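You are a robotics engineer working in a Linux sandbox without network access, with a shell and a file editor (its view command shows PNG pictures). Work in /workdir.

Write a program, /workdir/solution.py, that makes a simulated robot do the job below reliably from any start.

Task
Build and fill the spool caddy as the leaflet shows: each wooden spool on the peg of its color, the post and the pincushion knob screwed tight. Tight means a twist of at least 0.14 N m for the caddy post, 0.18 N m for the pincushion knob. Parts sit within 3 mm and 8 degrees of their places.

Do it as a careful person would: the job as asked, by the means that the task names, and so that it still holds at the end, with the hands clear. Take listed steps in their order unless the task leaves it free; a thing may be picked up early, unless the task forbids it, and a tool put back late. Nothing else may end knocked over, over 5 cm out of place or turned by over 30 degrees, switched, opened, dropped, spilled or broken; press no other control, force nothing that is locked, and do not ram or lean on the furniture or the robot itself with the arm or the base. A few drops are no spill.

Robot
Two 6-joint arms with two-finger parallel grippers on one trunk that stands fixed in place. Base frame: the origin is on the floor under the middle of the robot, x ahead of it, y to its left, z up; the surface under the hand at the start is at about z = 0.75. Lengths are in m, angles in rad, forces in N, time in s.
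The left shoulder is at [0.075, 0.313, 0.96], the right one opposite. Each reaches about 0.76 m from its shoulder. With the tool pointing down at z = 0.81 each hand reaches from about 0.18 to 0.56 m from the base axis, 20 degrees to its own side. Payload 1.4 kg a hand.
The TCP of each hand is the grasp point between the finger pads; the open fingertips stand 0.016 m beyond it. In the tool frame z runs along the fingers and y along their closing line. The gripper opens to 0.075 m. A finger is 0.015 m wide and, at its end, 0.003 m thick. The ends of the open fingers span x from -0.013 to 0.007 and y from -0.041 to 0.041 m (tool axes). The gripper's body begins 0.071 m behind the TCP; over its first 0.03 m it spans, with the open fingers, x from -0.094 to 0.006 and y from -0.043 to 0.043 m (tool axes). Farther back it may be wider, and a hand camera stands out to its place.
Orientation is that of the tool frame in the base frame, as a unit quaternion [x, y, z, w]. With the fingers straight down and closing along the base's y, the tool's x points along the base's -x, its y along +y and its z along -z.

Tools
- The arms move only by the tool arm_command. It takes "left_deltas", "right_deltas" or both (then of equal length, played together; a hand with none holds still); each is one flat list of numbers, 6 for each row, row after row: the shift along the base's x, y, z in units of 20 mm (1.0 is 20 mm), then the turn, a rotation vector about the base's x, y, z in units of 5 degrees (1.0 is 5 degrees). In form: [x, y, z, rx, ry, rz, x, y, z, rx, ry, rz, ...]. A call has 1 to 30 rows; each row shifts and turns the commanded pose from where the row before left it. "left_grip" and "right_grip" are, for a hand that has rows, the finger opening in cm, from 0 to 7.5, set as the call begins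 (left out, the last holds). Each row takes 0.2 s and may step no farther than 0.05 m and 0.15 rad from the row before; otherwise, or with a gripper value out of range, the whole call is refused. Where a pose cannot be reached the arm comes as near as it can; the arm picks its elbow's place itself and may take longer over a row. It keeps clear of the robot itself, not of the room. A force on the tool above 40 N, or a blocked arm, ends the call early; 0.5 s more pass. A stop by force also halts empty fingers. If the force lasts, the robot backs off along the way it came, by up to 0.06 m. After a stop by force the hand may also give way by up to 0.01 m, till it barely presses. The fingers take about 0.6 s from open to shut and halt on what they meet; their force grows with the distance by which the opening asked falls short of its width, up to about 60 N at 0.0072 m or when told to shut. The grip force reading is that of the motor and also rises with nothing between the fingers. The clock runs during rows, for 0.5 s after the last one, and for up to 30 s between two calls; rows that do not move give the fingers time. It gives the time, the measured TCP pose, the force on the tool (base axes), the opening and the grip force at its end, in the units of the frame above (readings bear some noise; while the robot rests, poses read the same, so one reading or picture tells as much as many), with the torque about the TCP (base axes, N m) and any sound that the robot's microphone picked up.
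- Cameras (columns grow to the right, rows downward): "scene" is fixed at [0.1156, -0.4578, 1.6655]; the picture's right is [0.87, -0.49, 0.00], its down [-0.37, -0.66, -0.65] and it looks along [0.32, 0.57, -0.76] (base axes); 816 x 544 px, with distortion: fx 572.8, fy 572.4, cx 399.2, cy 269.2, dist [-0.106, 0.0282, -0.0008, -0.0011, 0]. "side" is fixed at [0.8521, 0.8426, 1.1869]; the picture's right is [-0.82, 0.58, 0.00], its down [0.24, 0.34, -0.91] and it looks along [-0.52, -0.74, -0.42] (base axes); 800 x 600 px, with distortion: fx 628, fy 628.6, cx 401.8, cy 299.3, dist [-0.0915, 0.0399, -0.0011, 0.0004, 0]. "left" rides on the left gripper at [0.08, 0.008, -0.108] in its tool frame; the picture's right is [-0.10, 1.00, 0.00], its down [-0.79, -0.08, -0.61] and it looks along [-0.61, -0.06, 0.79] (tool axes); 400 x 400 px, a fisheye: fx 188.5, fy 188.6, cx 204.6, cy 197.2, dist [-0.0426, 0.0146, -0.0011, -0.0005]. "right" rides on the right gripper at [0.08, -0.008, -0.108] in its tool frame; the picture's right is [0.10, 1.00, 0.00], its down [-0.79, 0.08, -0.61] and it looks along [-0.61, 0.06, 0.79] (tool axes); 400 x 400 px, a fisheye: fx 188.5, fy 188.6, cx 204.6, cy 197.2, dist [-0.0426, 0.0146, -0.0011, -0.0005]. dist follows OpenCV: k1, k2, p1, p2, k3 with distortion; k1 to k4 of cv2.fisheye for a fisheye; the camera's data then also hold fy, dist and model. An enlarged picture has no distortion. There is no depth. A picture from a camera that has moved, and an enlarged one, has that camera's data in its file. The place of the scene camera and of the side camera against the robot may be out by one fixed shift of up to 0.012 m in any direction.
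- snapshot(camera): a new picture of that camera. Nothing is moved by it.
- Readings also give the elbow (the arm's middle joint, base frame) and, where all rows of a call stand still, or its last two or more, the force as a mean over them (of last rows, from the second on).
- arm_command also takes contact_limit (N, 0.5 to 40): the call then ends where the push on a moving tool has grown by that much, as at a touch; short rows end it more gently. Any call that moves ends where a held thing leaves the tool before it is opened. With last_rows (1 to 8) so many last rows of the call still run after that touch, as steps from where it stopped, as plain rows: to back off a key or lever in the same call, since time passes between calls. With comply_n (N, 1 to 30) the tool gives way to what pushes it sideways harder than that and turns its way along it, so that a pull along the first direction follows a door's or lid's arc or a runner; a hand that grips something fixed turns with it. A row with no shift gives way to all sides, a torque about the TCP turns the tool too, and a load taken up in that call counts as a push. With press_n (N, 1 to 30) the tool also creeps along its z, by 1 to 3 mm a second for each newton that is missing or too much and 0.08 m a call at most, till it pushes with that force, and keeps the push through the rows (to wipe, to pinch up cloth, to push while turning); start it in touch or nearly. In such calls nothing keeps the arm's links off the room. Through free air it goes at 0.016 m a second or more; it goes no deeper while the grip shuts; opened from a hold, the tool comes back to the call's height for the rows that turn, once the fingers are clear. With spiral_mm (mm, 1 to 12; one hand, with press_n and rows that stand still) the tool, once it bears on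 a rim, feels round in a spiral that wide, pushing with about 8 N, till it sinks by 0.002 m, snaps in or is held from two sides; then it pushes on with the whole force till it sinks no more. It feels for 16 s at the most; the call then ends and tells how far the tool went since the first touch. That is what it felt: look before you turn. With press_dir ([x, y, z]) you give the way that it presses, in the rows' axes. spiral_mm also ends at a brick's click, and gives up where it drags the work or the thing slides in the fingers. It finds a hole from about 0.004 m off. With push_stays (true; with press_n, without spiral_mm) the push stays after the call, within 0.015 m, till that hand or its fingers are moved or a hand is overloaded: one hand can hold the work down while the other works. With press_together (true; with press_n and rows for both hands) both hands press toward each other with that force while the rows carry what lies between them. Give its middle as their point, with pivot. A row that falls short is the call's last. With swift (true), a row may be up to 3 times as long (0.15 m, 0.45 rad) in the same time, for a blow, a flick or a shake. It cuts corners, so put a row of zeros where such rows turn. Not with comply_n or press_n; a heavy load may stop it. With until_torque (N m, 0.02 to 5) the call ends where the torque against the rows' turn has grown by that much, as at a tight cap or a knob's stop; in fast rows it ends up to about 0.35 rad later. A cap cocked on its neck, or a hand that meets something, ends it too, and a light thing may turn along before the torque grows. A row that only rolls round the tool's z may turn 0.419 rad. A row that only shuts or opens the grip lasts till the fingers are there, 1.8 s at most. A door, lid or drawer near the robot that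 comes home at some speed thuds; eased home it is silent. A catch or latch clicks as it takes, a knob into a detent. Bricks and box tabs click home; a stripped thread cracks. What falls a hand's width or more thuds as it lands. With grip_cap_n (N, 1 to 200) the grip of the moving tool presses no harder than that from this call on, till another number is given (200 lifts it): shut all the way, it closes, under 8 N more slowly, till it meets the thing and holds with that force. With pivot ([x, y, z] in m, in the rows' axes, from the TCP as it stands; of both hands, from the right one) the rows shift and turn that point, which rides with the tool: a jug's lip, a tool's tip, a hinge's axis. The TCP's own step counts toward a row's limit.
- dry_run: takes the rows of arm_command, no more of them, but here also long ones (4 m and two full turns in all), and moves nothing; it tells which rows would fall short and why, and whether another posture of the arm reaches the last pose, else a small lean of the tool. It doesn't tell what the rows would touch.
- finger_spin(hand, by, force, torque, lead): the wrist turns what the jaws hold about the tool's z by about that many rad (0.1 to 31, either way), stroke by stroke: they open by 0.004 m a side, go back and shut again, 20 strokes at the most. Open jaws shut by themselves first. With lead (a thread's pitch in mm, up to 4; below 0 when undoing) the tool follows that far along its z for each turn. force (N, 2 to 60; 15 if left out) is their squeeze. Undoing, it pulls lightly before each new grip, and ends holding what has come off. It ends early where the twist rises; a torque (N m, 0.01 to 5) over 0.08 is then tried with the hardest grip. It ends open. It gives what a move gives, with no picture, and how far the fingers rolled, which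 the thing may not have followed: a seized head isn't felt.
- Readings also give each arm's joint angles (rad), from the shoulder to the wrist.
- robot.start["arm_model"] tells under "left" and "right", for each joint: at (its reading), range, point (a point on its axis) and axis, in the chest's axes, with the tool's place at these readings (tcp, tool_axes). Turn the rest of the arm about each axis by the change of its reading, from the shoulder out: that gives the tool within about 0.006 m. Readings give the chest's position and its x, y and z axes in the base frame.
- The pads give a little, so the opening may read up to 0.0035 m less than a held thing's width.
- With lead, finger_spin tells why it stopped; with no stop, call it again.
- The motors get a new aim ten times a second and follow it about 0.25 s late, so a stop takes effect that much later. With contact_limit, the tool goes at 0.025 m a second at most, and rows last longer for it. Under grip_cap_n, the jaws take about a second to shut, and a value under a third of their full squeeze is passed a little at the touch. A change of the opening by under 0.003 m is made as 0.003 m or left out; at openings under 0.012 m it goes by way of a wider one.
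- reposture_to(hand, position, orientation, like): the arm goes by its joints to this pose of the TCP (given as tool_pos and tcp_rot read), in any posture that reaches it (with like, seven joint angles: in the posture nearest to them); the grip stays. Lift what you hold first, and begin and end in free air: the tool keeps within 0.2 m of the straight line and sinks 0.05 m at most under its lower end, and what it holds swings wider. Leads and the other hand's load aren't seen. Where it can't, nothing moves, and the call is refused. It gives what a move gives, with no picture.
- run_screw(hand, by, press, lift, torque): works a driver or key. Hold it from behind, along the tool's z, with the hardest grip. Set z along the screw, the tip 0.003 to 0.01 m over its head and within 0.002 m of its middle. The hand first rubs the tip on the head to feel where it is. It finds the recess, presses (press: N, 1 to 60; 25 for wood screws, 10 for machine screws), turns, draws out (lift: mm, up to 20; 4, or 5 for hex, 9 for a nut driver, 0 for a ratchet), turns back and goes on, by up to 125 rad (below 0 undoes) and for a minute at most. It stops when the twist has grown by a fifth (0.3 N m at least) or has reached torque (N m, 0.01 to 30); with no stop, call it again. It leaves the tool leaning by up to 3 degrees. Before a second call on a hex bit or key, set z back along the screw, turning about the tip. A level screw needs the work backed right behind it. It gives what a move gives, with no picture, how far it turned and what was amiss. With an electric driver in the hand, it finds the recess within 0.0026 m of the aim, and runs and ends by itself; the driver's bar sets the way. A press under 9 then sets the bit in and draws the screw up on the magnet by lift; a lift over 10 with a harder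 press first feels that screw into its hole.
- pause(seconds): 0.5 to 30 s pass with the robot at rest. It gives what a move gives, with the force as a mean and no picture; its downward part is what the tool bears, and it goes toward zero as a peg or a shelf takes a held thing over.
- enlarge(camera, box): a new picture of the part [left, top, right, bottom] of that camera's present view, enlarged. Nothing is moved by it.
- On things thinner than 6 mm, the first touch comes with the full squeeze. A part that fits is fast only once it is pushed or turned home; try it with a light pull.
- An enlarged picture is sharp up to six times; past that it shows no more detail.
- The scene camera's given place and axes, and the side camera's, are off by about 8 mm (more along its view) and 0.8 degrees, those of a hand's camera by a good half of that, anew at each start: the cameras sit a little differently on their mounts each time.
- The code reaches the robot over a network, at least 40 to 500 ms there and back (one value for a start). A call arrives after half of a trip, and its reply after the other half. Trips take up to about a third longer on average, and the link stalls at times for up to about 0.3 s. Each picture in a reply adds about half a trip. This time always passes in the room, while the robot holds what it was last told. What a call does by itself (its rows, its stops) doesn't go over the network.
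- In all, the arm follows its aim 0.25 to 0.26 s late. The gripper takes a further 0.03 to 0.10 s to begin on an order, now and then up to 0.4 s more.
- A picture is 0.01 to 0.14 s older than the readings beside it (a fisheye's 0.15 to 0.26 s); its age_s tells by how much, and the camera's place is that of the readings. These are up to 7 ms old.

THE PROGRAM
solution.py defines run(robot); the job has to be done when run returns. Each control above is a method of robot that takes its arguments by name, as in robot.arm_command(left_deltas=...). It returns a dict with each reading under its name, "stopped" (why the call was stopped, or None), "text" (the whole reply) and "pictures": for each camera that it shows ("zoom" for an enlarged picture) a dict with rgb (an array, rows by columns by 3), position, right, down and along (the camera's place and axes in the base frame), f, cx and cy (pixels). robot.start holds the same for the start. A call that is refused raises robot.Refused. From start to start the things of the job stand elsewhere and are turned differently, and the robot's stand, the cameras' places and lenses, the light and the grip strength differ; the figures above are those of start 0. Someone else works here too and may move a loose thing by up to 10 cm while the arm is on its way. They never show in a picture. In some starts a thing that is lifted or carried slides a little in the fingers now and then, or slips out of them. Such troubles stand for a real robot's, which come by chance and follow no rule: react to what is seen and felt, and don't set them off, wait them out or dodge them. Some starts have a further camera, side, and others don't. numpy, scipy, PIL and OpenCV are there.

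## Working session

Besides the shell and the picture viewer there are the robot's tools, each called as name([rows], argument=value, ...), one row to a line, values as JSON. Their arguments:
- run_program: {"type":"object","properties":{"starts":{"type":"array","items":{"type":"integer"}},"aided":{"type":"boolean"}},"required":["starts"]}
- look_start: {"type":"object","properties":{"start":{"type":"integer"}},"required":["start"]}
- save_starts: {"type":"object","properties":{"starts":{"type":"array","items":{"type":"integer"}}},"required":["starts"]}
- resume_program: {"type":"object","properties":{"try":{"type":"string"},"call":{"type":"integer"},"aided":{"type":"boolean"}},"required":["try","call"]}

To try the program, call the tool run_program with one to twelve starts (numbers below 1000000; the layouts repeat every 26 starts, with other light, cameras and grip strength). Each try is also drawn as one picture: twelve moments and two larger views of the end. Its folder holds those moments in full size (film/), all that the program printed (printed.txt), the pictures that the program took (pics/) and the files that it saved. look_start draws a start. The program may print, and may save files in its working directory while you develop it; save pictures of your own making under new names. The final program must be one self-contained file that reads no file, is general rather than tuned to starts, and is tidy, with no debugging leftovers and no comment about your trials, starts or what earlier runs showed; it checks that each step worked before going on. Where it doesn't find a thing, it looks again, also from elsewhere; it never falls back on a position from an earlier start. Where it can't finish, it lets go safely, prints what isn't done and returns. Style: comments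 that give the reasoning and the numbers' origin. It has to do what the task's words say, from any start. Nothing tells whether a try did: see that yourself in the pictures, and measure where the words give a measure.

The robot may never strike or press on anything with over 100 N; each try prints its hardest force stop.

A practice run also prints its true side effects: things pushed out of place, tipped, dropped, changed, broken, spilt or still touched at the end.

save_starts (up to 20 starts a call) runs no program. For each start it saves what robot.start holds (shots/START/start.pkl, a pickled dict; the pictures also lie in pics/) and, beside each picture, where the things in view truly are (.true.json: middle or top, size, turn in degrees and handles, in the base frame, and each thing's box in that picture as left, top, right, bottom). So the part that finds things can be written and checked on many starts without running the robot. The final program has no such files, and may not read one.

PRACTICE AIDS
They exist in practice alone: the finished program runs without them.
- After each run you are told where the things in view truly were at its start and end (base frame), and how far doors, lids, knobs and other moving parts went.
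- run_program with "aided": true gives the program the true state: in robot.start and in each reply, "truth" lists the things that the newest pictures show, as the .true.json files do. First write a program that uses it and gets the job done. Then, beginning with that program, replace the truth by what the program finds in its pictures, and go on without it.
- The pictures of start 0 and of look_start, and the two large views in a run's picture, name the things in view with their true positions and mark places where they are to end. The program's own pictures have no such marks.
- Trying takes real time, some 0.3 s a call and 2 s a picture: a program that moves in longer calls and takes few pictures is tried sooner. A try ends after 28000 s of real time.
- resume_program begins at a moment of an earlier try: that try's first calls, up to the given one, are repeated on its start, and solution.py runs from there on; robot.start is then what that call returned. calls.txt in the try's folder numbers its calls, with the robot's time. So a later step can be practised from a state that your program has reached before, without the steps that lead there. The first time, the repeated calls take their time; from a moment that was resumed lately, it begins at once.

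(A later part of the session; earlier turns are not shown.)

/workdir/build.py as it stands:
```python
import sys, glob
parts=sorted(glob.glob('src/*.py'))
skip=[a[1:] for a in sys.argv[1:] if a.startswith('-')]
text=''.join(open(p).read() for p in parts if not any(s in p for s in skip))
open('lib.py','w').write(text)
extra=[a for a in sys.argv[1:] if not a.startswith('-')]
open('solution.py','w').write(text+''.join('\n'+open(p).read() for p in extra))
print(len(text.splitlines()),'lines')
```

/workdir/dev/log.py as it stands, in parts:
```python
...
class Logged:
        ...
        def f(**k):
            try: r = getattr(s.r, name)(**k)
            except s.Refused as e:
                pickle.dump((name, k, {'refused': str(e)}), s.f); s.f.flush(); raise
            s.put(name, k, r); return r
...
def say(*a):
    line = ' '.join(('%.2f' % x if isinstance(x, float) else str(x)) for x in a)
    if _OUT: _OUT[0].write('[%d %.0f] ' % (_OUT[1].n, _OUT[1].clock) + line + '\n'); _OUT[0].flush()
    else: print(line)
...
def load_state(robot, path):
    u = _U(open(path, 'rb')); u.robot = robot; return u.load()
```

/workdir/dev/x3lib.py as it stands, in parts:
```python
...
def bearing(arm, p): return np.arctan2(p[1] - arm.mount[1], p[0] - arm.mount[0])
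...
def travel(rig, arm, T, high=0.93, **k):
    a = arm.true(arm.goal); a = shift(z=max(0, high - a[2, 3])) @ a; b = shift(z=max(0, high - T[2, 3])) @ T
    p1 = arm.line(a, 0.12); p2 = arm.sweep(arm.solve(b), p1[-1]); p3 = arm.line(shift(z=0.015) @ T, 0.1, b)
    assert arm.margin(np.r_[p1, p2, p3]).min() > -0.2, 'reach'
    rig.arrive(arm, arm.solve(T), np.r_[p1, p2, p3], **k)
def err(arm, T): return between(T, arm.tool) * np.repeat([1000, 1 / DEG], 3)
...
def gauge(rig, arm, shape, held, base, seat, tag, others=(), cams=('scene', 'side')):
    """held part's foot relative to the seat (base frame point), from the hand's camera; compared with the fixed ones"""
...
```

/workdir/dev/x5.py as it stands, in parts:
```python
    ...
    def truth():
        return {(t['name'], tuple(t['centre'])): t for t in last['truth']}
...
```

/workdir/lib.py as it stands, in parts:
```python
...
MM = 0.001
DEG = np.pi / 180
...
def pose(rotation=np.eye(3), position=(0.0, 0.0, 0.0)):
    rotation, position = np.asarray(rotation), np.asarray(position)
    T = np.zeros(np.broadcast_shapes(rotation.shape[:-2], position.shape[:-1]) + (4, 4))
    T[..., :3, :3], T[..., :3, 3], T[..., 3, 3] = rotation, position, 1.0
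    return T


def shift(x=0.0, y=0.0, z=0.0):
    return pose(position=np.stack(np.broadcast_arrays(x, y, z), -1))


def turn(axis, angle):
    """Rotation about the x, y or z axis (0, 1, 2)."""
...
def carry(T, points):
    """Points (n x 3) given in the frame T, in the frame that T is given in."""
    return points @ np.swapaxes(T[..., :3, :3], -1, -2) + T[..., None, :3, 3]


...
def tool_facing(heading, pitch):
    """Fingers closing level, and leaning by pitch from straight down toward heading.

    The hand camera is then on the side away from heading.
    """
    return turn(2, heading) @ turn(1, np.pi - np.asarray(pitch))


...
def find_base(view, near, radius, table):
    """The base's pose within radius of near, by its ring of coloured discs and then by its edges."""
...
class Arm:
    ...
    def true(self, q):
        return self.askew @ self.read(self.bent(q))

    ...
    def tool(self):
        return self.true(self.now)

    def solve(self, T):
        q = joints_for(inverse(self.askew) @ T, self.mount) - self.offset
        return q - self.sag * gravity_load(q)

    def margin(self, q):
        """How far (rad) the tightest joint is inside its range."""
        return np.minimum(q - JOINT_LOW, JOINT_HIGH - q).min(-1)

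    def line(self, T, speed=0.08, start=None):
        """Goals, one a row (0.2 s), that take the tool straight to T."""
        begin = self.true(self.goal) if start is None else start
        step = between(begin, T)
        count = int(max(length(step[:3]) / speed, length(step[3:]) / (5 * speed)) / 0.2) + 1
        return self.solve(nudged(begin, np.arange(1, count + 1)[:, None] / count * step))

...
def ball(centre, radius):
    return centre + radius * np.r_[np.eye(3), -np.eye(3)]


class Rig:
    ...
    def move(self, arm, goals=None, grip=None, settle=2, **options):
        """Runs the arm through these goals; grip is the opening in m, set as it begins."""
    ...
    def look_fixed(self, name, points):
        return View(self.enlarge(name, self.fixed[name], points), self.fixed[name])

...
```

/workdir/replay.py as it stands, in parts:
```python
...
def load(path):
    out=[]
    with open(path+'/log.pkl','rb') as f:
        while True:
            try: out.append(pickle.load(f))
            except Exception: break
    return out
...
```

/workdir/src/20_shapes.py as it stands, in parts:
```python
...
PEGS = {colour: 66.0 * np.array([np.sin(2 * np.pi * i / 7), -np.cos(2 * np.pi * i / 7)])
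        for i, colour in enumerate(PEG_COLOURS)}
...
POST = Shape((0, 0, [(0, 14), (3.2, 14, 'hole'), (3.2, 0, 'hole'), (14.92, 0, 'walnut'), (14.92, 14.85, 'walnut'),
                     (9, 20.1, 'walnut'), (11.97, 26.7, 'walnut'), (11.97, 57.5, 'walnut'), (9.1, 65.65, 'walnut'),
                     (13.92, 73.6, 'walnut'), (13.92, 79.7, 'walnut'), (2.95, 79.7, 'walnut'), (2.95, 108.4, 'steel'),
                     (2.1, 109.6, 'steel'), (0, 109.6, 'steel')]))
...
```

```bash
cd /workdir && cat dev/log.py dev/x1.py dev/x3lib.py dev/x4.py
```

```text
import pickle, time, traceback, io, sys, builtins
np.set_printoptions(precision=2, suppress=True, linewidth=220)
class Logged:
    """Wraps the robot: records every call for offline replay."""
    def __init__(s, robot):
        s.r = robot; s.start = robot.start; s.Refused = robot.Refused; s.f = open('log.pkl', 'wb'); s.n = 0; s.truth = {}
        s.clock = robot.start['clock']; s.put('start', {}, robot.start)
    def put(s, name, k, r):
        r = dict(r); r['pictures'] = {c: {**p, 'rgb': cv2.imencode('.png', p['rgb'])[1]} for c, p in r.get('pictures', {}).items()}
        pickle.dump((name, k, r), s.f); s.f.flush(); s.clock = r.get('clock', s.clock); s.n += 1
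        for t in r.get('truth', []): s.truth[t['name']] = t
    def __getattr__(s, name):
        def f(**k):
            try: r = getattr(s.r, name)(**k)
            except s.Refused as e:
                pickle.dump((name, k, {'refused': str(e)}), s.f); s.f.flush(); raise
            s.put(name, k, r); return r
        return f
_OUT = []
def say(*a):
    line = ' '.join(('%.2f' % x if isinstance(x, float) else str(x)) for x in a)
    if _OUT: _OUT[0].write('[%d %.0f] ' % (_OUT[1].n, _OUT[1].clock) + line + '\n'); _OUT[0].flush()
    else: print(line)
def logged(main):
    def run(robot):
        if type(robot).__name__ == 'Replay': return main(robot)
        r = Logged(robot); _OUT[:] = [open('say.txt', 'w'), r]; t = time.time()
        try: main(r)
        except Exception: say(traceback.format_exc()); print(traceback.format_exc()[-700:])
        say('real time', time.time() - t)
    return run
def draw(view, items, k=2):
    im = cv2.resize(view.rgb[..., ::-1], None, fx=k, fy=k, interpolation=cv2.INTER_CUBIC)
    for shape, T in items:
        for u in visible_edges(view, shape, T, [i for i in items if i[1] is not T and hasattr(i[0], 'cast')], 5)[1]:
            cv2.circle(im, tuple(np.round(((u + 0.5) * k - 0.5) * 16).astype(int).tolist()), 14, (255, 255, 0), -1, cv2.LINE_AA, 4)
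    return im


class _P(pickle.Pickler):
    def persistent_id(s, o):
        if o is s.robot: return 'robot'
        if isinstance(o, (type, Shape, type(say))) or isinstance(o, Shape):
            for k, v in globals().items():
                if v is o and k[0] != '_': return 'g:' + k
class _U(pickle.Unpickler):
    def persistent_load(s, k): return s.robot if k == 'robot' else globals()[k[2:]]
def save_state(robot, name, state):
    with open('state_%s.pkl' % name, 'wb') as f:
        p = _P(f); p.robot = robot; p.dump(state)
    say('STATE', name, 'after call', robot.n - 1)
def load_state(robot, path):
    u = _U(open(path, 'rb')); u.robot = robot; return u.load()
def setup(robot):
    rig = Rig(robot)
    for arm in rig.arms: rig.move(arm, arm.sweep(rig.home(arm)), settle=0, grip=0.075)
    view = rig.look_fixed('scene', np.array([(x, y, 0.75) for x in (0.35, 0.7) for y in (-0.2, 0.45)]))
    fit = find_base(view, (0.52, 0.1), 0.35, 0.75)
    say('scene base', fit.T[:3, 3] * 1000, yaw_of(fit.T) / DEG, fit.support)
    rough = shift(*view.on_level(view.project(fit.T[:3, 3]), 0.75)) @ turn(2, yaw_of(fit.T))
    base = rig.calibrate(rough)
    say('base', base[:3, 3] * 1000, yaw_of(base) / DEG, robot.truth.get('caddy base', {}).get('centre'))
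    e = rig.calibration.fun[:-64].reshape(-1, 6); say('n', len(e), 'rms', e.std(0))
    for arm in rig.arms: say(arm.name, 'off', arm.offset * 1000, 'sag', arm.sag * 1000, 'play', arm.play * 1000, 'cam', between(arm.camera_read, arm.camera) * 1000, 'lag', arm.lag.ravel() * 1000)
    say('anchor', rig.calibration.x[4:].reshape(2, 5, 6)[:, 3:].ravel())
    for name in rig.fixed:
        view = rig.look_fixed(name, ball(base[:3, 3], 0.13)); fit = find_base(view, base[:2, 3], 0.06, base[2, 3])
        if fit: rig.fixed[name] = base @ inverse(fit.T) @ rig.fixed[name]; say(name, fit.support)
    return rig, base
import copy
def bearing(arm, p): return np.arctan2(p[1] - arm.mount[1], p[0] - arm.mount[0])
def span(shape, T, extra=0.0): return ball(T[:3, 3] + T[:3, 2] * shape.height / 2, max(shape.radius, shape.height / 2) + extra)
def get_setup(robot, saved):
    if robot.start['clock'] > 1: return load_state(robot, saved)
    rig, base = setup(robot); rig.calibration = None; save_state(robot, 'cal', (rig, base))
    return rig, base
def travel(rig, arm, T, high=0.93, **k):
    a = arm.true(arm.goal); a = shift(z=max(0, high - a[2, 3])) @ a; b = shift(z=max(0, high - T[2, 3])) @ T
    p1 = arm.line(a, 0.12); p2 = arm.sweep(arm.solve(b), p1[-1]); p3 = arm.line(shift(z=0.015) @ T, 0.1, b)
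    assert arm.margin(np.r_[p1, p2, p3]).min() > -0.2, 'reach'
    rig.arrive(arm, arm.solve(T), np.r_[p1, p2, p3], **k)
def err(arm, T): return between(T, arm.tool) * np.repeat([1000, 1 / DEG], 3)
def pick(rig, arm, shape, T, tool, width, tag, squeeze=0.005):
    rel = T[:3, 3] + T[:3, 2] * shape.height / 2
    travel(rig, arm, shift(z=0.05) @ tool, grip=width + 0.016)
    v = rig.look(arm, span(shape, T, 0.02)); f = Fit([(v, shape)], slide(v, shape, T, 0.012), doubt(0.004, 0.03))
    d = f.T[:3, 3] + f.T[:3, 2] * shape.height / 2 - rel
    say(tag, 'hover err', err(arm, shift(z=0.05) @ tool), 'part moved', d * 1000, 'sup', f.support, 'tilt', tilt_of(f.T) / DEG)
    tool = pose(position=d) @ tool; up = shift(z=0.035) @ tool
    q = arm.solve(up); rig.move(arm, np.r_[arm.sweep(q + LEAD_IN), np.linspace(q + LEAD_IN, q, 4), arm.line(tool, 0.05, up)]); say(tag, 'grasp err', err(arm, tool), arm.force)
    held = inverse(arm.tool) @ f.T
    r = rig.move(arm, grip=width - squeeze, settle=3); say(tag, 'opening', arm.opening * 1000, r[arm.name + '_finger_force'])
    rig.move(arm, arm.line(shift(z=0.05) @ tool))
    v = rig.look(arm, span(shape, arm.tool @ held, 0.008)); f = Fit([(v, shape)], slide(v, shape, arm.tool @ held, 0.004), doubt(0.003, 0.06))
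    cv2.imwrite(tag + '_held.png', draw(v, [(shape, f.T)]))
    new = inverse(arm.tool) @ f.T; say(tag, 'in hand change', between(held, new) * np.repeat([1000, 1 / DEG], 3), 'sup', f.support, 'sd', np.sqrt(np.diag(np.linalg.inv(f.information))) * 1000)
    return new
def gauge(rig, arm, shape, held, base, seat, tag, others=(), cams=('scene', 'side')):
    """held part's foot relative to the seat (base frame point), from the hand's camera; compared with the fixed ones"""
    T = arm.tool @ held
    v = rig.look(arm, np.r_[span(shape, T, 0.008), ball(carry(base, seat[None])[0], 0.05)])
    b = Fit([(v, BASE)], slide(v, BASE, base, 0.005, [(shape, T)]), doubt(0.005, 0.01), [(shape, T)] + list(others))
    f = Fit([(v, shape)], slide(v, shape, T, 0.003), doubt(0.003, 0.06), [(BASE, b.T)] + list(others))
    cv2.imwrite(tag + '.png', draw(v, [(shape, f.T), (BASE, b.T)]))
    rel = inverse(b.T) @ f.T; world = base @ rel; loc = turn(2, -yaw_of(arm.tool @ turn(2, np.pi)))[:3, :3]
    off = world[:3, 3] - carry(base, seat[None])[0]
    line = [tag, 'off', loc @ off * 1000, 'lean', loc @ world[:3, 2] / DEG, 'sup', b.support, f.support, 'base', between(base, b.T)[[0, 1, 2, 5]] * 1000]
    if cams:
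        sights = [(View({'rgb': v.rgb, 'f': v.f, 'cx': v.centre[0], 'cy': v.centre[1]}, base @ inverse(b.T) @ v.T), shape)]; sights[0][0].covered = v.covered
        for c in cams:
            w = rig.look_fixed(c, np.r_[span(shape, T, 0.008), ball(base[:3, 3], 0.09)])
            bb = Fit([(w, BASE)], slide(w, BASE, base, 0.005), doubt(0.002, 0.002), [(shape, world)] + list(others)); w.T = base @ inverse(bb.T) @ w.T
            g = Fit([sights[0], (w, shape)], world, doubt(0.003, 0.06), [(BASE, base)] + list(others), reaches=(4, 3, 2, 2)); g1 = Fit([(w, shape)], g.T, doubt(1e-5, 1e-5), reaches=(2,))
            line += [c, loc @ (g.T[:3, 3] - world[:3, 3]) * 1000, g1.support]
    say(*line)
    return inverse(arm.tool) @ f.T, world, off, b.T
def align(rig, arm, shape, held, base, tip, tag, others=(), tol=0.0007, tries=4, cams=('scene', 'side')):
    for i in range(tries):
        held, world, off, seen = gauge(rig, arm, shape, held, base, tip, '%s_%d' % (tag, i), others, cams if i == 0 else ())
        lean = np.cross(world[:3, 2], UP)
        if length(off[:2]) < tol and length(lean) < 1.5 * DEG and off[2] < 0.006 or i == tries - 1: return held, off
        correct(rig, arm, held, -off + 0.003 * UP, lean, length(off[:2]) < 0.0045)
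def correct(rig, arm, held, move, lean, freeze):
    J = between(arm.tool @ held, arm.true(arm.now + 1e-4 * np.eye(6)) @ held).T[:5] / 1e-4
    w = 1 / np.array([1e-4] * 3 + [0.01] * 2); led = np.r_[0.0 if freeze else 1.0, np.ones(5)]
    A = J * w[:, None] * led; dq = np.linalg.solve(A.T @ A + np.eye(6) / 0.04 ** 2, A.T @ (w * np.r_[move, lean[:2]]))
    q = np.where(led > 0, arm.now + dq, arm.goal); rig.arrive(arm, q, led=led); say('   dq', dq * 1000, 'miss', (arm.now - q) * 1000)
def truth_at(robot, name): return np.array(robot.truth[name]['centre'])
def orbit(arm, T, centre, a, dz=0.0, step=0.12):
    n = int(abs(a) / step) + 1; u = np.arange(1, n + 1) / n
    Ts = shift(z=dz * u) @ pose(position=centre) @ turn(2, a * u) @ pose(position=-centre) @ T
    return arm.solve(Ts), Ts[-1]
@logged
def run(robot):
    rig, base = get_setup(robot, '/workdir/state_cal4.pkl')
    arm = rig.left; arm.lag[:, 0] = -0.005, 0.005
    rig.look_fixed('scene', ball(np.array([0.5, 0.3, 0.75]), 0.3)); c = truth_at(robot, 'caddy post')
    travel(rig, arm, pose(position=c + [-0.02, 0, 0.12]) @ tool_facing(bearing(arm, c), -10 * DEG))
    v = rig.look(arm, ball(c, 0.08)); fits = []
    for a in np.arange(0, 360, 15) * DEG:
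        T = shift(*c) @ turn(2, a) @ turn(1, np.pi / 2) @ shift(z=-0.055)
        fits.append(Fit([(v, POST)], slide(v, POST, T, 0.012), doubt(0.006, 0.15)))
    f = max(fits, key=lambda f: f.support); say('post', f.support, f.T[:3, 3] * 1000, f.T[:3, 2]); cv2.imwrite('post.png', draw(v, [(POST, f.T)]))
    up = np.arctan2(f.T[1, 2], f.T[0, 2]); grip = f.T[:3, 3] + 0.047 * f.T[:3, 2]
    opts = [(pose(position=grip) @ tool_facing(h, p * DEG) @ shift(0.003, 0, -0.005), p) for h, p in ((up, -38), (up + np.pi, 48))]
    say([(arm.solve(T), p) for T, p in opts])
    tool, p = max(opts, key=lambda o: min(arm.margin(arm.solve(o[0])), 0.1) - 0.0001 * o[1])
    held = pick(rig, arm, POST, f.T, tool, 0.024, 'post')
    if p > 0:
        spot = np.array([0.33, 0.2, 0.7505]); best = max((arm.margin(arm.solve(pose(position=spot) @ turn(2, a) @ inverse(held))), a) for a in np.arange(0, 6.28, 0.1))
        part = pose(position=spot) @ turn(2, best[1]); say('set down', best)
        travel(rig, arm, shift(z=0.02) @ part @ inverse(held), high=0.88)
        rig.move(arm, arm.line(shift(z=-0.002) @ part @ inverse(held), 0.03)); say('down', err(arm, part @ inverse(held)), arm.force)
        rig.move(arm, grip=0.05, settle=3); rig.move(arm, arm.line(part @ inverse(held) @ shift(z=-0.06)))
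        tool = pose(position=spot + 0.066 * UP) @ tool_facing(bearing(arm, spot), 38 * DEG) @ shift(0.003, 0, -0.003)
        held = pick(rig, arm, POST, part, tool, 0.027, 'post2')
    tip = np.array([0, 0, 0.0338]); P = carry(base, tip[None])[0]
    h0 = yaw_of(inverse(held) @ turn(2, np.pi)); b = bearing(arm, P)
    def tool_at(d, z): return pose(position=P + z * UP) @ turn(2, b + d - h0) @ inverse(held)
    ds = np.arange(-110, 111, 5) * DEG; ok = [d for d in ds if arm.margin(arm.solve(tool_at(d, 0))) > 0.03]; say('headings', min(ok) / DEG, max(ok) / DEG)
    hi, lo = min(max(ok), 50 * DEG), max(min(ok), -50 * DEG)
    travel(rig, arm, tool_at(hi, 0.008), high=0.92)
    held, off = align(rig, arm, POST, held, base, tip, 'al', tol=0.0008, tries=5)
    save_state(robot, 'stud', (rig, base, held, off, hi, lo))
    rig.move(arm, arm.line(shift(z=-off[2] - 0.006) @ arm.true(arm.goal), 0.025))
    held, world, off, seen = gauge(rig, arm, POST, held, base, tip, 'in', (), ()); say('F', arm.force)
    rig.move(arm, arm.line(shift(z=-0.004) @ arm.true(arm.goal), 0.025))
    held, world, off, seen = gauge(rig, arm, POST, held, base, tip, 'in2', (), ()); say('F', arm.force)
    G = inverse(held); width = arm.opening
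    for k in range(14):
        centre = seen[:3, 3]
        qs, T = orbit(arm, arm.true(arm.goal), centre, lo - hi)
        r = rig.move(arm, qs); say('stroke', k, 'F', arm.force, 'M', r['left_moment'], 'err', err(arm, T), r['text'].split('chest axes')[-1][-120:] if 'sound' in r['text'] or 'hear' in r['text'] else '')
        rig.move(arm, grip=width + 0.012, settle=2)
        base = shift(*seen[:2, 3], base[2, 3]) @ turn(2, yaw_of(seen)); P = carry(base, tip[None])[0]
        qs, T = orbit(arm, tool_at(lo, off[2]), P, hi - lo, step=0.14); rig.move(arm, qs)
        _, world, off, seen = gauge(rig, arm, POST, inverse(arm.tool) @ pose(position=P + off[2] * UP), base, tip, 's%d' % k, (), ())
        say('   base yaw', yaw_of(seen) / DEG, 'err', err(arm, T))
        if length(off[:2]) > 0.004: break
        rig.move(arm, grip=width - 0.005, settle=2); rig.move(arm, arm.line(shift(z=-0.004) @ arm.true(arm.goal)), settle=0)
    rig.move(arm, grip=0.06, settle=3); rig.move(arm, arm.line(arm.true(arm.goal) @ shift(z=-0.08)))
```

View /workdir/start0/pics/000_scene.png

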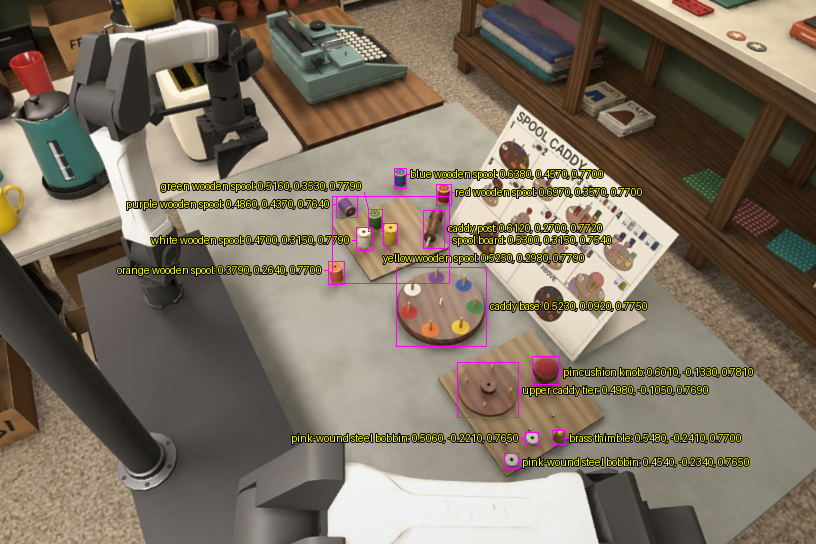

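```bash
cd /workdir && cat lay.py views.py mont.py show.py replay.py dev/x5.py leaf.py; ls runs shots
```

```text
import json,glob,numpy as np
def things(n):
    out={}
    for f in sorted(glob.glob(f'shots/{n}/pics/*.true.json')):
        for t in json.load(open(f))['things']:
            out[(t['name'],tuple(t['centre']))]=t
    return list(out.values())
if __name__=='__main__':
    import cv2
    ims=[]
    for n in range(16):
        im=np.full((440,560,3),220,np.uint8)
        P=lambda x,y:(int(280-y*430+30),int(430-x*470))
        for s in (1,-1):
            cv2.circle(im,P(0.06,0.3*s),4,(0,0,0),-1)
            for r in (0.3,0.6,0.7): cv2.ellipse(im,P(0.06,0.3*s),(int(r*430),int(r*470)),0,0,360,(180,180,180),1)
        col={'red':(0,0,255),'orange':(0,140,255),'yellow':(0,220,220),'green':(0,160,0),'blue':(255,0,0),'purple':(200,0,150),'white':(255,255,255),'pink-wound':(200,150,255),'brass':(0,120,150)}
        for t in sorted(things(n),key=lambda t:-t['size'][0]):
            x,y,z=t['centre']
            if 'board' in t['name']:
                a=np.radians(t['yaw']);R=np.array([[np.cos(a),-np.sin(a)],[np.sin(a),np.cos(a)]])
                c=[P(*(R@np.array(k)*0.095+[x,y])) for k in ((1,1),(1,-1),(-1,-1),(-1,1))]
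                cv2.polylines(im,[np.array(c)],True,(80,130,160),1);continue
            c=col.get(t['name'].split()[0],(40,60,100)); r=int(t['size'][0]*225)
            cv2.circle(im,P(x,y),r,c,-1 if t['size'][0]<0.06 else 2)
            if t['tilt']>5: cv2.putText(im,str(t['tilt']),(P(x,y)[0]+7,P(x,y)[1]),0,0.35,(0,0,0))
            if t['name']=='caddy post': cv2.putText(im,'P',(P(x,y)[0]-4,P(x,y)[1]+4),0,0.4,(255,255,255))
        cv2.putText(im,str(n),(5,20),0,0.7,(0,0,0),2)
        ims.append(im)
    from mont import mont
    mont(ims,'v/lay.png',4,480)
import pickle,cv2,numpy as np
import lib
def views(n,run='014'):
    base,out=pickle.load(open(f'runs/{run}_start{n}/views.pkl','rb'))
    for o in out:
        v=lib.View(dict(rgb=cv2.imdecode(o['png'],1),f=o['f'],cx=o['centre'][0],cy=o['centre'][1]),o['T']); v.covered=cv2.imdecode(o['covered'],0).astype(np.float32)/255; o['v']=v
    return base,out
STARTS=[1,2,3,5,7,8,9,12,14,15]
import sys, cv2, numpy as np
def mont(files, out, cols, w=None):
    ims=[cv2.imread(f) if isinstance(f,str) else f for f in files]
    if w: ims=[cv2.resize(i,(w,int(i.shape[0]*w/i.shape[1])),interpolation=cv2.INTER_AREA if w<i.shape[1] else cv2.INTER_CUBIC) for i in ims]
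    H=max(i.shape[0] for i in ims); W=max(i.shape[1] for i in ims)
    rows=(len(ims)+cols-1)//cols
    M=np.zeros((rows*H,cols*W,3),np.uint8)
    for k,i in enumerate(ims):
        M[k//cols*H:k//cols*H+i.shape[0],k%cols*W:k%cols*W+i.shape[1]]=i
    cv2.imwrite(out,M)
if __name__=='__main__':
    mont(sys.argv[4:],sys.argv[1],int(sys.argv[2]),int(sys.argv[3]) or None)
from lab import *
from mont import mont
def draw(view, items, k=2):
    im = cv2.resize(view.rgb[..., ::-1], None, fx=k, fy=k, interpolation=cv2.INTER_CUBIC)
    for shape, T in items:
        for u in visible_edges(view, shape, T, [i for i in items if i[1] is not T and hasattr(i[0], 'cast')], 5)[1]:
            cv2.circle(im, tuple(np.round(((u + 0.5) * k - 0.5) * 16).astype(int).tolist()), 14, (255, 255, 0), -1, cv2.LINE_AA, 4)
    return im
def crop(view,sh,T,k=2,size=480):
    im=draw(view,[(sh,T)],k); c=view.project(T[:3,3]+T[:3,2]*sh.height/2)*k; r=max(sh.radius,sh.height/2)*1.45*view.f/length(T[:3,3]-view.eye)*k
    M=np.array([[size/2/r,0,size/2-c[0]*size/2/r],[0,size/2/r,size/2-c[1]*size/2/r]]); return cv2.warpAffine(im,M,(size,size),flags=cv2.INTER_AREA)
import pickle, cv2, numpy as np
def load(path):
    out=[]
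    with open(path+'/log.pkl','rb') as f:
        while True:
            try: out.append(pickle.load(f))
            except Exception: break
    return out
def unpack(r):
    r=dict(r); r['pictures']={c:{**p,'rgb':cv2.imdecode(p['rgb'],1)} for c,p in r.get('pictures',{}).items()}; return r
class Ended(BaseException): pass
class Replay:
    offline=True
    class Refused(Exception): pass
    def __init__(s,path,until=None):
        s.log=load(path); s.start=unpack(s.log[0][2]); s.n=1; s.until=until or len(s.log); s.truth={t['name']:t for t in s.start.get('truth',[])}; s.clock=0
    def __getattr__(s,name):
        if name.startswith('__'): raise AttributeError(name)
        def f(**k):
            if s.n>=s.until: raise Ended('end of log at %d'%s.n)
            n,kk,r=s.log[s.n]
            if n!=name: raise Ended('call %d: log has %s, program calls %s'%(s.n,n,name))
            s.n+=1
            if 'refused' in r: raise s.Refused(r['refused'])
            for t in r.get('truth',[]): s.truth[t['name']]=t
            s.clock=r.get('clock',s.clock)
            return unpack(r)
        return f
def survey_stand(arm, point, base):
    toward = point - arm.mount
    heading, pitch, distance, high, wide = np.random.default_rng(0).uniform(
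        [-30 * DEG, -10 * DEG, 0.3, 0.3, -0.2], [30 * DEG, 60 * DEG, 0.55, 0.45, 0.2], (3000, 5)).T
    cameras = tool_facing(np.arctan2(toward[1], toward[0]) + heading, pitch) @ arm.camera
    sight = (cameras[:, :3, :3] @ unit(np.c_[wide, -high, np.ones_like(wide)])[..., None])[..., 0]
    tools = pose(cameras[:, :3, :3], point - distance[:, None] * sight) @ inverse(arm.camera)
    q = arm.solve(tools)
    hand = carry(tools, np.array([(0, 0, 0.02), (0.1, 0, -0.11), (-0.1, 0, -0.08)])) - base[:3, 3]
    ok = (arm.margin(q) > 0.05) & (hand[..., 2].min(1) > 0.16) & ((hand @ base[:3, 1]).max(1) < 0.02) & (tools[:, 0, 3] > 0.25) & (np.abs(tools[:, 1, 3]) < 0.52)
    if not ok.any(): return None
    cost = distance + 0.15 * np.abs(sight[:, 2] + 0.8) + 0.05 * np.abs(heading)
    return q[np.where(ok, cost, 9).argmin()]
@logged
def run(robot):
    rig, base = setup(robot); rig.calibration = None; save_state(robot, 'cal', (rig, base))
    out = []
    def keep(kind, cam, v, **k): out.append(dict(kind=kind, cam=cam, png=cv2.imencode('.png', v.rgb)[1], f=v.f, centre=v.centre, T=v.T, covered=cv2.imencode('.png', (v.covered * 255).astype(np.uint8))[1], **k))
    things = {}
    def truth():
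        return {(t['name'], tuple(t['centre'])): t for t in last['truth']}
    orig = robot.put; last = {}
    def put(name, k, r):
        last['truth'] = r.get('truth', []); orig(name, k, r)
    robot.put = put
    patches = [base[:3, 3] + (x, y, 0) for y in (0.44, 0.22, 0, -0.22, -0.44) for x in (-0.2, 0, 0.2)]
    patches = [p for p in patches if min(length(p[:2] - a.mount[:2]) for a in rig.arms) < 0.8]
    def corners(p): return p + np.array([(x, y, z) for x in (-0.125, 0.125) for y in (-0.135, 0.135) for z in (0, 0.04)])
    def closeups(cam, look, p, T):
        for key, t in T.items():
            c = np.array(t['centre'])
            if t['size'][0] < 0.15 and (np.abs(c - p)[:2] <= (0.1, 0.11)).all():
                keep('close', cam, look(ball(c + np.random.uniform(-0.006, 0.006, 3), max(t['size']) / 2 + 0.03)), thing=t, truth=list(truth().values()))
    for p in patches:
        look = lambda pts: rig.look_fixed('scene', pts)
        v = look(corners(p)); T = truth(); keep('wide', 'scene', v, patch=p, truth=list(T.values())); closeups('scene', look, p, T)
    for arm in rig.arms:
        mine = [p for p in patches if (p[1] > 0.0) == (arm.side > 0)]
        for p in mine:
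            q = survey_stand(arm, p, base)
            if q is None: say('no stand', p); continue
            rig.move(arm, arm.sweep(q), settle=2)
            look = lambda pts: rig.look(arm, pts)
            v = look(corners(p)); T = truth(); keep('wide', arm.name, v, patch=p, truth=list(T.values())); closeups(arm.name, look, p, T)
            if abs(p[1] - base[1, 3]) < 0.25 and p[0] > base[0, 3] - 0.01:
                keep('leaflet', arm.name, look(carry(base, np.array([(x, y, z) for x in (-0.3, 0.3) for y, z in ((0.06, 0), (0.4, 0.3))]))))
        rig.move(arm, arm.sweep(rig.home(arm)), settle=0)
    pickle.dump((base, out), open('views.pkl', 'wb'))
from show import *
from scipy.optimize import minimize
class Outline:
    def __init__(s,c): s.c=np.array(c,float)
    def edges(s,eye,spacing):
        P,T=[],[]
        for a,b in zip(s.c,np.roll(s.c,-1,0)):
            n=int(np.clip(length(b-a)/spacing,3,60)); P.append(a+np.linspace(.03,.97,n)[:,None]*(b-a)); T.append(np.tile(unit(b-a),(n,1)))
        P=np.vstack(P); return P,np.vstack(T),np.ones(len(P))
def leaflet(w,l,a,z0): return Outline([(0,-w/2,z0),(0,w/2,z0),(l*np.cos(a),w/2,z0+l*np.sin(a)),(l*np.cos(a),-w/2,z0+l*np.sin(a))])
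if __name__=='__main__':
    ims=[]
    for n in (14,15):
        base,out=views(n)
        for o in [o for o in out if o['kind']=='leaflet'][:4]:
            im=draw(o['v'],[(leaflet(.37,.33,53*DEG,0),shift(0.655,base[1,3]-0.03,0.75))],2); ims.append(im)
    mont(ims,'v/a.png',4,490)
runs:
001_start0
004_start0
005_start0
005_start4
005_start6
006_start0
007_start4
008_start0
008_start4
009_start0
009_start4
010_start4
011_start4
012_start4
013_start4
014_start1
014_start12
014_start14
014_start15
014_start2
014_start3
014_start5
014_start7
014_start8
014_start9

shots:
0
1
10
11
12
13
14
15
2
3
4
5
6
7
8
9
```

```bash
cd /workdir && cat > dev/x6.py <<'E'
def orbit(arm, T, centre, a, dz=0.0, step=0.12):
    n = int(abs(a) / step) + 1; u = np.arange(1, n + 1) / n
    Ts = shift(z=dz * u) @ pose(position=centre) @ turn(2, a * u) @ pose(position=-centre) @ T
    return arm.solve(Ts), Ts[-1]
def extra(r): return r['text'].split('chest axes')[-1].split('\n', 1)[-1][:150].replace('\n', ' ')
@logged
def run(robot):
    rig, base, held, off, hi, lo = load_state(robot, '/workdir/runs/013_start4/state_stud.pkl')
    arm = rig.left; tip = np.array([0, 0, 0.0338]); P = carry(base, tip[None])[0]
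    rig.move(arm, arm.line(shift(z=-off[2] - 0.006) @ arm.true(arm.goal), 0.025))
    rig.move(arm, arm.line(shift(z=-0.006) @ arm.true(arm.goal), 0.025))
    held, world, off, seen = gauge(rig, arm, POST, held, base, tip, 'in2', (), ()); say('F', arm.force)
    width = arm.opening; T0 = arm.true(arm.goal); centre = (arm.tool @ held)[:3, 3]
    def yaw():
        rig.look_fixed('scene', ball(base[:3, 3], 0.1)); t = robot.truth['caddy base']; return t['yaw'], t['centre'], robot.truth['caddy post']['centre'], robot.truth['caddy post']['yaw']
    def stroke(k, press, parts, tag=''):
        T = shift(z=-0.0003 * min(k, 10) - press) @ T0; out = []
        rig.move(arm, arm.line(T), settle=0)
        for i in range(parts):
            qs, T = orbit(arm, T, centre, (lo - hi) / parts); r = rig.move(arm, qs, settle=0)
            out.append([r['left_moment'][2], np.cross(arm.tool[:3, 3] - centre, arm.force)[2] + r['left_moment'][2], arm.force[2], err(arm, T)[5]])
            if extra(r).strip(): say('   ', extra(r))
        out = np.array(out).T; say(tag, k, 'press', press * 1000, 'Mz', out[1], 'Fz', out[2], 'lag', out[3], yaw())
        rig.move(arm, arm.line(shift(z=press) @ T), settle=0)
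        rig.move(arm, grip=width + 0.012, settle=2)
        qs, T = orbit(arm, shift(z=press + 0.002) @ T, centre, hi - lo, step=0.14); rig.move(arm, qs)
        rig.move(arm, grip=width - 0.006, settle=2)
    for k in range(13): stroke(k, 0, 5 if k in (1, 2) or k > 8 else 1)
    for press in (0.01, 0.02, 0.03): stroke(13, press, 5)
    # the other hand blocks a peg
    rig.look_fixed('scene', ball(base[:3, 3], 0.1)); v = rig.look_fixed('scene', ball(base[:3, 3], 0.13)); f = find_base(v, base[:2, 3], 0.06, base[2, 3]); b = f.T
    pegs = carry(b, np.array([np.r_[p * MM, 0.036] for p in PEGS.values()])); p = pegs[pegs[:, 1].argmin()]; other = rig.right
    T = pose(position=p) @ tool_facing(bearing(other, p), 55 * DEG) @ shift(0, 0, -0.006); say('margin', other.margin(other.solve(T)))
    travel(rig, other, T, high=0.9, grip=0.03); r = rig.move(other, grip=0.0, settle=4); say('peg', other.opening)
    for k in range(3): stroke(14, 0, 10, 'held')
    rig.move(other, grip=0.03, settle=3); rig.move(other, other.line(shift(z=0.1) @ T))
    rig.move(arm, grip=0.06, settle=3); rig.move(arm, arm.line(arm.true(arm.goal) @ shift(z=-0.08)))
E
python3 build.py dev/log.py dev/x1.py dev/x3lib.py dev/x6.py; sed -n 26,30p runs/013_start4/calls.txt | cut -c1-150; head -c 600 runs/013_start4/say.txt; grep -n "STATE" runs/013_start4/say.txt
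```

```text
746 lines
26 40.8 s arm_command
27 40.9 s enlarge
28 43.2 s arm_command
29 43.3 s enlarge
30 43.5 s enlarge
[4 74] post 0.64 [362.05 421.84 766.1 ] [-0.61 -0.8  -0.02]
[4 74] [(array([-0.15,  0.48,  1.24, -0.5 ,  0.57,  2.23]), -38), (array([ 0.01,  0.3 ,  1.22, -0.55,  0.62, -0.66]), 48)]
[6 80] post hover err [-2.94 -0.1  -1.73 -0.12  0.37 -0.12] part moved [ 0.94 -0.28  0.35] sup 0.80 tilt 91.24
[7 83] post grasp err [-6.73 -0.06 -0.21  0.42  1.11 -0.02] [-2.4 -0.9 10.4]
[8 85] post opening 22.90 29.30
[10 86] post in hand change [-3.68  1.39  0.23 -0.08  0.91 -0.08] sup 0.40 sd [ 0.87  1.27  0.67 36.56 48.24  6.85]
[10 86] set down (np.float64(0.6785827106756809), np.float64(1.1))
[13 98] down [17:[28 124] STATE stud after call 27
```

resume_program(try="013_start4", call=27, aided=true)

```text
start 4: the program ran to its end; ended at 228 s after 208 calls; force stops 0; side effects: none; picture: runs/015_start4/film.png
truly, at the start (base frame, m): caddy base middle [0.521, 0.018, 0.775], turned -92.0 degrees; green wooden spool middle [0.46, 0.307, 0.779], turned -169.0 degrees; white wooden spool middle [0.472, 0.248, 0.779], turned -169.0 degrees; red wooden spool middle [0.609, 0.278, 0.779], turned 176.0 degrees; purple wooden spool middle [0.519, 0.318, 0.779], turned -169.0 degrees; yellow wooden spool middle [0.531, 0.26, 0.779], turned -169.0 degrees; blue wooden spool middle [0.681, 0.319, 0.77], turned 92.0 degrees; orange wooden spool middle [0.525, 0.471, 0.77], turned 166.0 degrees; upper caddy tier middle [0.498, -0.155, 0.769], turned -90.0 degrees; pink-wound steel bobbin middle [0.442, -0.285, 0.765], turned -82.0 degrees; pink-wound steel bobbin middle [0.51, -0.297, 0.765], turned 20.0 degrees; pink-wound steel bobbin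 middle [0.3, -0.035, 0.756], turned -26.0 degrees; brass thimble middle [0.588, -0.299, 0.77], turned 146.0 degrees; caddy post middle [0.331, 0.377, 0.764], turned 156.0 degrees; pincushion knob middle [0.768, -0.232, 0.772], turned 23.0 degrees; spool board middle [0.531, 0.26, 0.754], turned -79.0 degrees
truly, at the end (base frame, m): caddy base middle [0.521, 0.018, 0.775], turned -92.0 degrees; green wooden spool middle [0.46, 0.307, 0.779], turned -169.0 degrees; white wooden spool middle [0.472, 0.248, 0.779], turned -169.0 degrees; red wooden spool middle [0.609, 0.278, 0.779], turned 176.0 degrees; purple wooden spool middle [0.519, 0.318, 0.779], turned -169.0 degrees; yellow wooden spool middle [0.531, 0.26, 0.779], turned -169.0 degrees; blue wooden spool middle [0.681, 0.319, 0.77], turned 92.0 degrees; orange wooden spool middle [0.525, 0.471, 0.77], turned 166.0 degrees; upper caddy tier middle [0.498, -0.155, 0.769], turned -90.0 degrees; pink-wound steel bobbin middle [0.442, -0.285, 0.765], turned -82.0 degrees; pink-wound steel bobbin middle [0.51, -0.297, 0.765], turned 20.0 degrees; pink-wound steel bobbin middle [0.3, -0.035, 0.756], turned -26.0 degrees; brass thimble middle [0.588, -0.299, 0.77], turned 146.0 degrees; caddy post middle [0.331, 0.377, 0.764], turned 156.0 degrees; pincushion knob middle [0.768, -0.232, 0.772], turned 23.0 degrees; bobbin board middle [0.54, -0.195, 0.758], turned -90.0 degrees
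```

```bash
cd /workdir && cut -c1-330 runs/015_start4/say.txt | head -40
```

```text
[4 44] in2 off [ 57.02 501.1  130.66] lean [35.2   0.95 45.2 ] sup 0.00 0.04 base [0. 0. 0. 0.]
[4 44] F [ 0.8 -0.6  3.6]
[6 47]     : [[1.0, 0.0, 0.0], [0.0, 1.0, 0.0], [0.0, 0.0, 1.0]]
[7 47]  0 press 0 Mz [0.22] Fz [2.3] lag [96.78] (-92.0, [0.521, 0.018, 0.775], [0.331, 0.377, 0.764], 156.0)
[13 53]     : [[1.0, 0.0, 0.0], [0.0, 1.0, 0.0], [0.0, 0.0, 1.0]]
[14 54]     : [[1.0, 0.0, 0.0], [0.0, 1.0, 0.0], [0.0, 0.0, 1.0]]
[15 54]     : [[1.0, 0.0, 0.0], [0.0, 1.0, 0.0], [0.0, 0.0, 1.0]]
[16 55]     : [[1.0, 0.0, 0.0], [0.0, 1.0, 0.0], [0.0, 0.0, 1.0]]
[17 57]     : [[1.0, 0.0, 0.0], [0.0, 1.0, 0.0], [0.0, 0.0, 1.0]]
[18 57]  1 press 0 Mz [0.17 0.22 0.16 0.16 0.89] Fz [ 4.1  3.7  3.9  3.8 -2.2] lag [19.68 38.77 57.89 76.95 79.27] (-92.0, [0.521, 0.018, 0.775], [0.331, 0.377, 0.764], 156.0)
[24 64]     : [[1.0, 0.0, 0.0], [0.0, 1.0, 0.0], [0.0, 0.0, 1.0]]
[25 65]     : [[1.0, 0.0, 0.0], [0.0, 1.0, 0.0], [0.0, 0.0, 1.0]]
[26 66]     : [[1.0, 0.0, 0.0], [0.0, 1.0, 0.0], [0.0, 0.0, 1.0]]
[27 68]     : [[1.0, 0.0, 0.0], [0.0, 1.0, 0.0], [0.0, 0.0, 1.0]]
[28 69]     : [[1.0, 0.0, 0.0], [0.0, 1.0, 0.0], [0.0, 0.0, 1.0]]
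[29 69]  2 press 0 Mz [-0.08 -0.21  0.01  0.72  1.2 ] Fz [ 3.4  3.5  3.1 -3.5 -2.9] lag [17.71 36.75 55.92 57.77 71.06] (-92.0, [0.521, 0.018, 0.775], [0.331, 0.377, 0.764], 156.0)
[35 76]     : [[1.0, 0.0, 0.0], [0.0, 1.0, 0.0], [0.0, 0.0, 1.0]]
[36 76]  3 press 0 Mz [-0.55] Fz [2.7] lag [84.92] (-92.0, [0.521, 0.018, 0.775], [0.331, 0.377, 0.764], 156.0)
[42 82]     : [[1.0, 0.0, 0.0], [0.0, 1.0, 0.0], [0.0, 0.0, 1.0]]
[43 82]  4 press 0 Mz [-0.63] Fz [2.1] lag [84.88] (-92.0, [0.521, 0.018, 0.775], [0.331, 0.377, 0.764], 156.0)
[49 88]     : [[1.0, 0.0, 0.0], [0.0, 1.0, 0.0], [0.0, 0.0, 1.0]]
[50 88]  5 press 0 Mz [-0.21] Fz [2.1] lag [84.77] (-92.0, [0.521, 0.018, 0.775], [0.331, 0.377, 0.764], 156.0)
[56 94]     : [[1.0, 0.0, 0.0], [0.0, 1.0, 0.0], [0.0, 0.0, 1.0]]
[57 94]  6 press 0 Mz [-0.11] Fz [2.2] lag [84.77] (-92.0, [0.521, 0.018, 0.775], [0.331, 0.377, 0.764], 156.0)
[63 100]     : [[1.0, 0.0, 0.0], [0.0, 1.0, 0.0], [0.0, 0.0, 1.0]]
[64 100]  7 press 0 Mz [-0.32] Fz [1.1] lag [84.84] (-92.0, [0.521, 0.018, 0.775], [0.331, 0.377, 0.764], 156.0)
[70 107]     : [[1.0, 0.0, 0.0], [0.0, 1.0, 0.0], [0.0, 0.0, 1.0]]
[71 107]  8 press 0 Mz [-0.3] Fz [2.1] lag [84.9] (-92.0, [0.521, 0.018, 0.775], [0.331, 0.377, 0.764], 156.0)
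[77 112]     : [[1.0, 0.0, 0.0], [0.0, 1.0, 0.0], [0.0, 0.0, 1.0]]
[78 114]     : [[1.0, 0.0, 0.0], [0.0, 1.0, 0.0], [0.0, 0.0, 1.0]]
[79 114]     : [[1.0, 0.0, 0.0], [0.0, 1.0, 0.0], [0.0, 0.0, 1.0]]
[80 115]     : [[1.0, 0.0, 0.0], [0.0, 1.0, 0.0], [0.0, 0.0, 1.0]]
[81 116]     : [[1.0, 0.0, 0.0], [0.0, 1.0, 0.0], [0.0, 0.0, 1.0]]
[82 116]  9 press 0 Mz [-0.36 -0.01  0.35  0.45  0.39] Fz [ 2.2  0.7  0.7 -1.  -0.7] lag [ 9.14 24.25 42.01 60.85 79.31] (-92.0, [0.521, 0.018, 0.775], [0.331, 0.377, 0.764], 156.0)
[88 122]     : [[1.0, 0.0, 0.0], [0.0, 1.0, 0.0], [0.0, 0.0, 1.0]]
[89 123]     : [[1.0, 0.0, 0.0], [0.0, 1.0, 0.0], [0.0, 0.0, 1.0]]
[90 124]     : [[1.0, 0.0, 0.0], [0.0, 1.0, 0.0], [0.0, 0.0, 1.0]]
[91 125]     : [[1.0, 0.0, 0.0], [0.0, 1.0, 0.0], [0.0, 0.0, 1.0]]
[92 126]     : [[1.0, 0.0, 0.0], [0.0, 1.0, 0.0], [0.0, 0.0, 1.0]]
[93 126]  10 press 0 Mz [-0.16 -0.43 -0.03  0.22  0.13] Fz [3.3 2.6 2.5 1.9 1.4] lag [ 3.61 22.78 42.05 60.92 79.25] (-92.0, [0.521, 0.018, 0.775], [0.331, 0.377, 0.764], 156.0)
```

```bash
cd /workdir && sed -n 72,77p runs/013_start4/calls.txt; sed -i "s/^def extra(r).*/def extra(r): return ' '.join(l for l in r['text'].split('\\\\n') if not l.startswith(('left_', 'right_', 'chest', 'clock')))[:200]/" dev/x6.py; python3 build.py dev/log.py dev/x1.py dev/x3lib.py dev/x6.py; python3 -c "
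from replay import *
L=load('runs/015_start4'); print(L[7][2]['text'][:1200]); print(L[7][2].keys())"
```

```text
72 121.3 s enlarge
73 123.5 s arm_command
74 123.6 s enlarge
75 125.3 s arm_command
76 125.4 s enlarge
77 126.8 s arm_command
746 lines
clock: 48.1
left_tool_pos: [0.1103, 0.3902, 0.9808]
left_tcp_rot: [-0.156, 0.988, -0.009, -0.011]
left_force: [3.8, -0.4, 3.6]
left_mean force: [3.27, 0.97, 2.97]
left_moment: [0.1, -0.06, 0.07]
left_opening: 0.0751
left_finger_force: 0.1
left_joint angles: [-0.843, -0.494, 0.0, 2.197, 1.468, 1.571, -0.532]
left_elbow: [-0.0099, 0.2211, 1.1921]
right_tool_pos: [0.507, -0.1781, 0.9209]
right_tcp_rot: [-0.518, 0.776, 0.191, 0.306]
right_force: [-8.6, 0.0, -1.3]
right_mean force: [-9.63, -0.6, -1.57]
right_moment: [-0.07, 0.03, -0.09]
right_opening: 0.0751
right_finger_force: 0.0
right_joint angles: [0.12, 0.468, 0.0, 1.566, 0.67, 0.958, -0.915]
right_elbow: [0.1979, -0.283, 1.1961]
left joints allow a turn about the tool's z of: [0.0, -1.396]
chest position: [-0.0001, 0.0001, 0.96]
chest axes: [[1.0, 0.0, 0.0], [0.0, 1.0, 0.0], [0.0, 0.0, 1.0]]
dict_keys(['stopped', 'text', 'clock', 'left_tool_pos', 'left_tcp_rot', 'left_force', 'left_mean force', 'left_moment', 'left_opening', 'left_finger_force', 'left_joint angles', 'left_elbow', 'right_tool_pos', 'right_tcp_rot', 'right_force', 'right_mean force', 'right_moment', 'right_opening', 'right_finger_force', 'right_joint angles', 'right_elbow', "left joints allow a turn about the tool's z of", 'chest position', 'chest axes', 'truth', 'pictures'])
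```

resume_program(try="013_start4", call=74, aided=true)

```text
start 4: the program ran to its end; ended at 420 s after 208 calls; force stops 0; side effects: none; picture: runs/016_start4/film.png
truly, at the start (base frame, m): caddy base middle [0.521, 0.018, 0.775], turned -92.0 degrees; green wooden spool middle [0.46, 0.307, 0.779], turned -169.0 degrees; white wooden spool middle [0.472, 0.248, 0.779], turned -169.0 degrees; red wooden spool middle [0.609, 0.278, 0.779], turned 176.0 degrees; purple wooden spool middle [0.519, 0.318, 0.779], turned -169.0 degrees; yellow wooden spool middle [0.531, 0.26, 0.779], turned -169.0 degrees; blue wooden spool middle [0.681, 0.319, 0.77], turned 92.0 degrees; orange wooden spool middle [0.525, 0.471, 0.77], turned 166.0 degrees; upper caddy tier middle [0.498, -0.155, 0.769], turned -90.0 degrees; pink-wound steel bobbin middle [0.442, -0.285, 0.765], turned -82.0 degrees; pink-wound steel bobbin middle [0.51, -0.297, 0.765], turned 20.0 degrees; pink-wound steel bobbin middle [0.3, -0.035, 0.756], turned -26.0 degrees; brass thimble middle [0.588, -0.299, 0.77], turned 146.0 degrees; caddy post middle [0.331, 0.377, 0.764], turned 156.0 degrees; pincushion knob middle [0.768, -0.232, 0.772], turned 23.0 degrees; spool board middle [0.531, 0.26, 0.754], turned -79.0 degrees
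truly, at the end (base frame, m): caddy base middle [0.518, 0.015, 0.775], turned -128.0 degrees; green wooden spool middle [0.46, 0.307, 0.779], turned -169.0 degrees; white wooden spool middle [0.472, 0.248, 0.779], turned -169.0 degrees; red wooden spool middle [0.609, 0.278, 0.779], turned 176.0 degrees; purple wooden spool middle [0.519, 0.318, 0.779], turned -169.0 degrees; yellow wooden spool middle [0.531, 0.26, 0.779], turned -169.0 degrees; blue wooden spool middle [0.681, 0.319, 0.77], turned 92.0 degrees; orange wooden spool middle [0.525, 0.471, 0.77], turned 166.0 degrees; upper caddy tier middle [0.497, -0.157, 0.769], turned -90.0 degrees; pink-wound steel bobbin middle [0.442, -0.288, 0.765], turned -82.0 degrees; pink-wound steel bobbin middle [0.51, -0.299, 0.765], turned 20.0 degrees; pink-wound steel bobbin middle [0.3, -0.035, 0.756], turned -26.0 degrees; brass thimble middle [0.588, -0.301, 0.77], turned 146.0 degrees; caddy post middle [0.518, 0.015, 0.825], turned -106.0 degrees; pincushion knob middle [0.768, -0.232, 0.772], turned 23.0 degrees; bobbin board middle [0.539, -0.197, 0.758], turned -90.0 degrees
```

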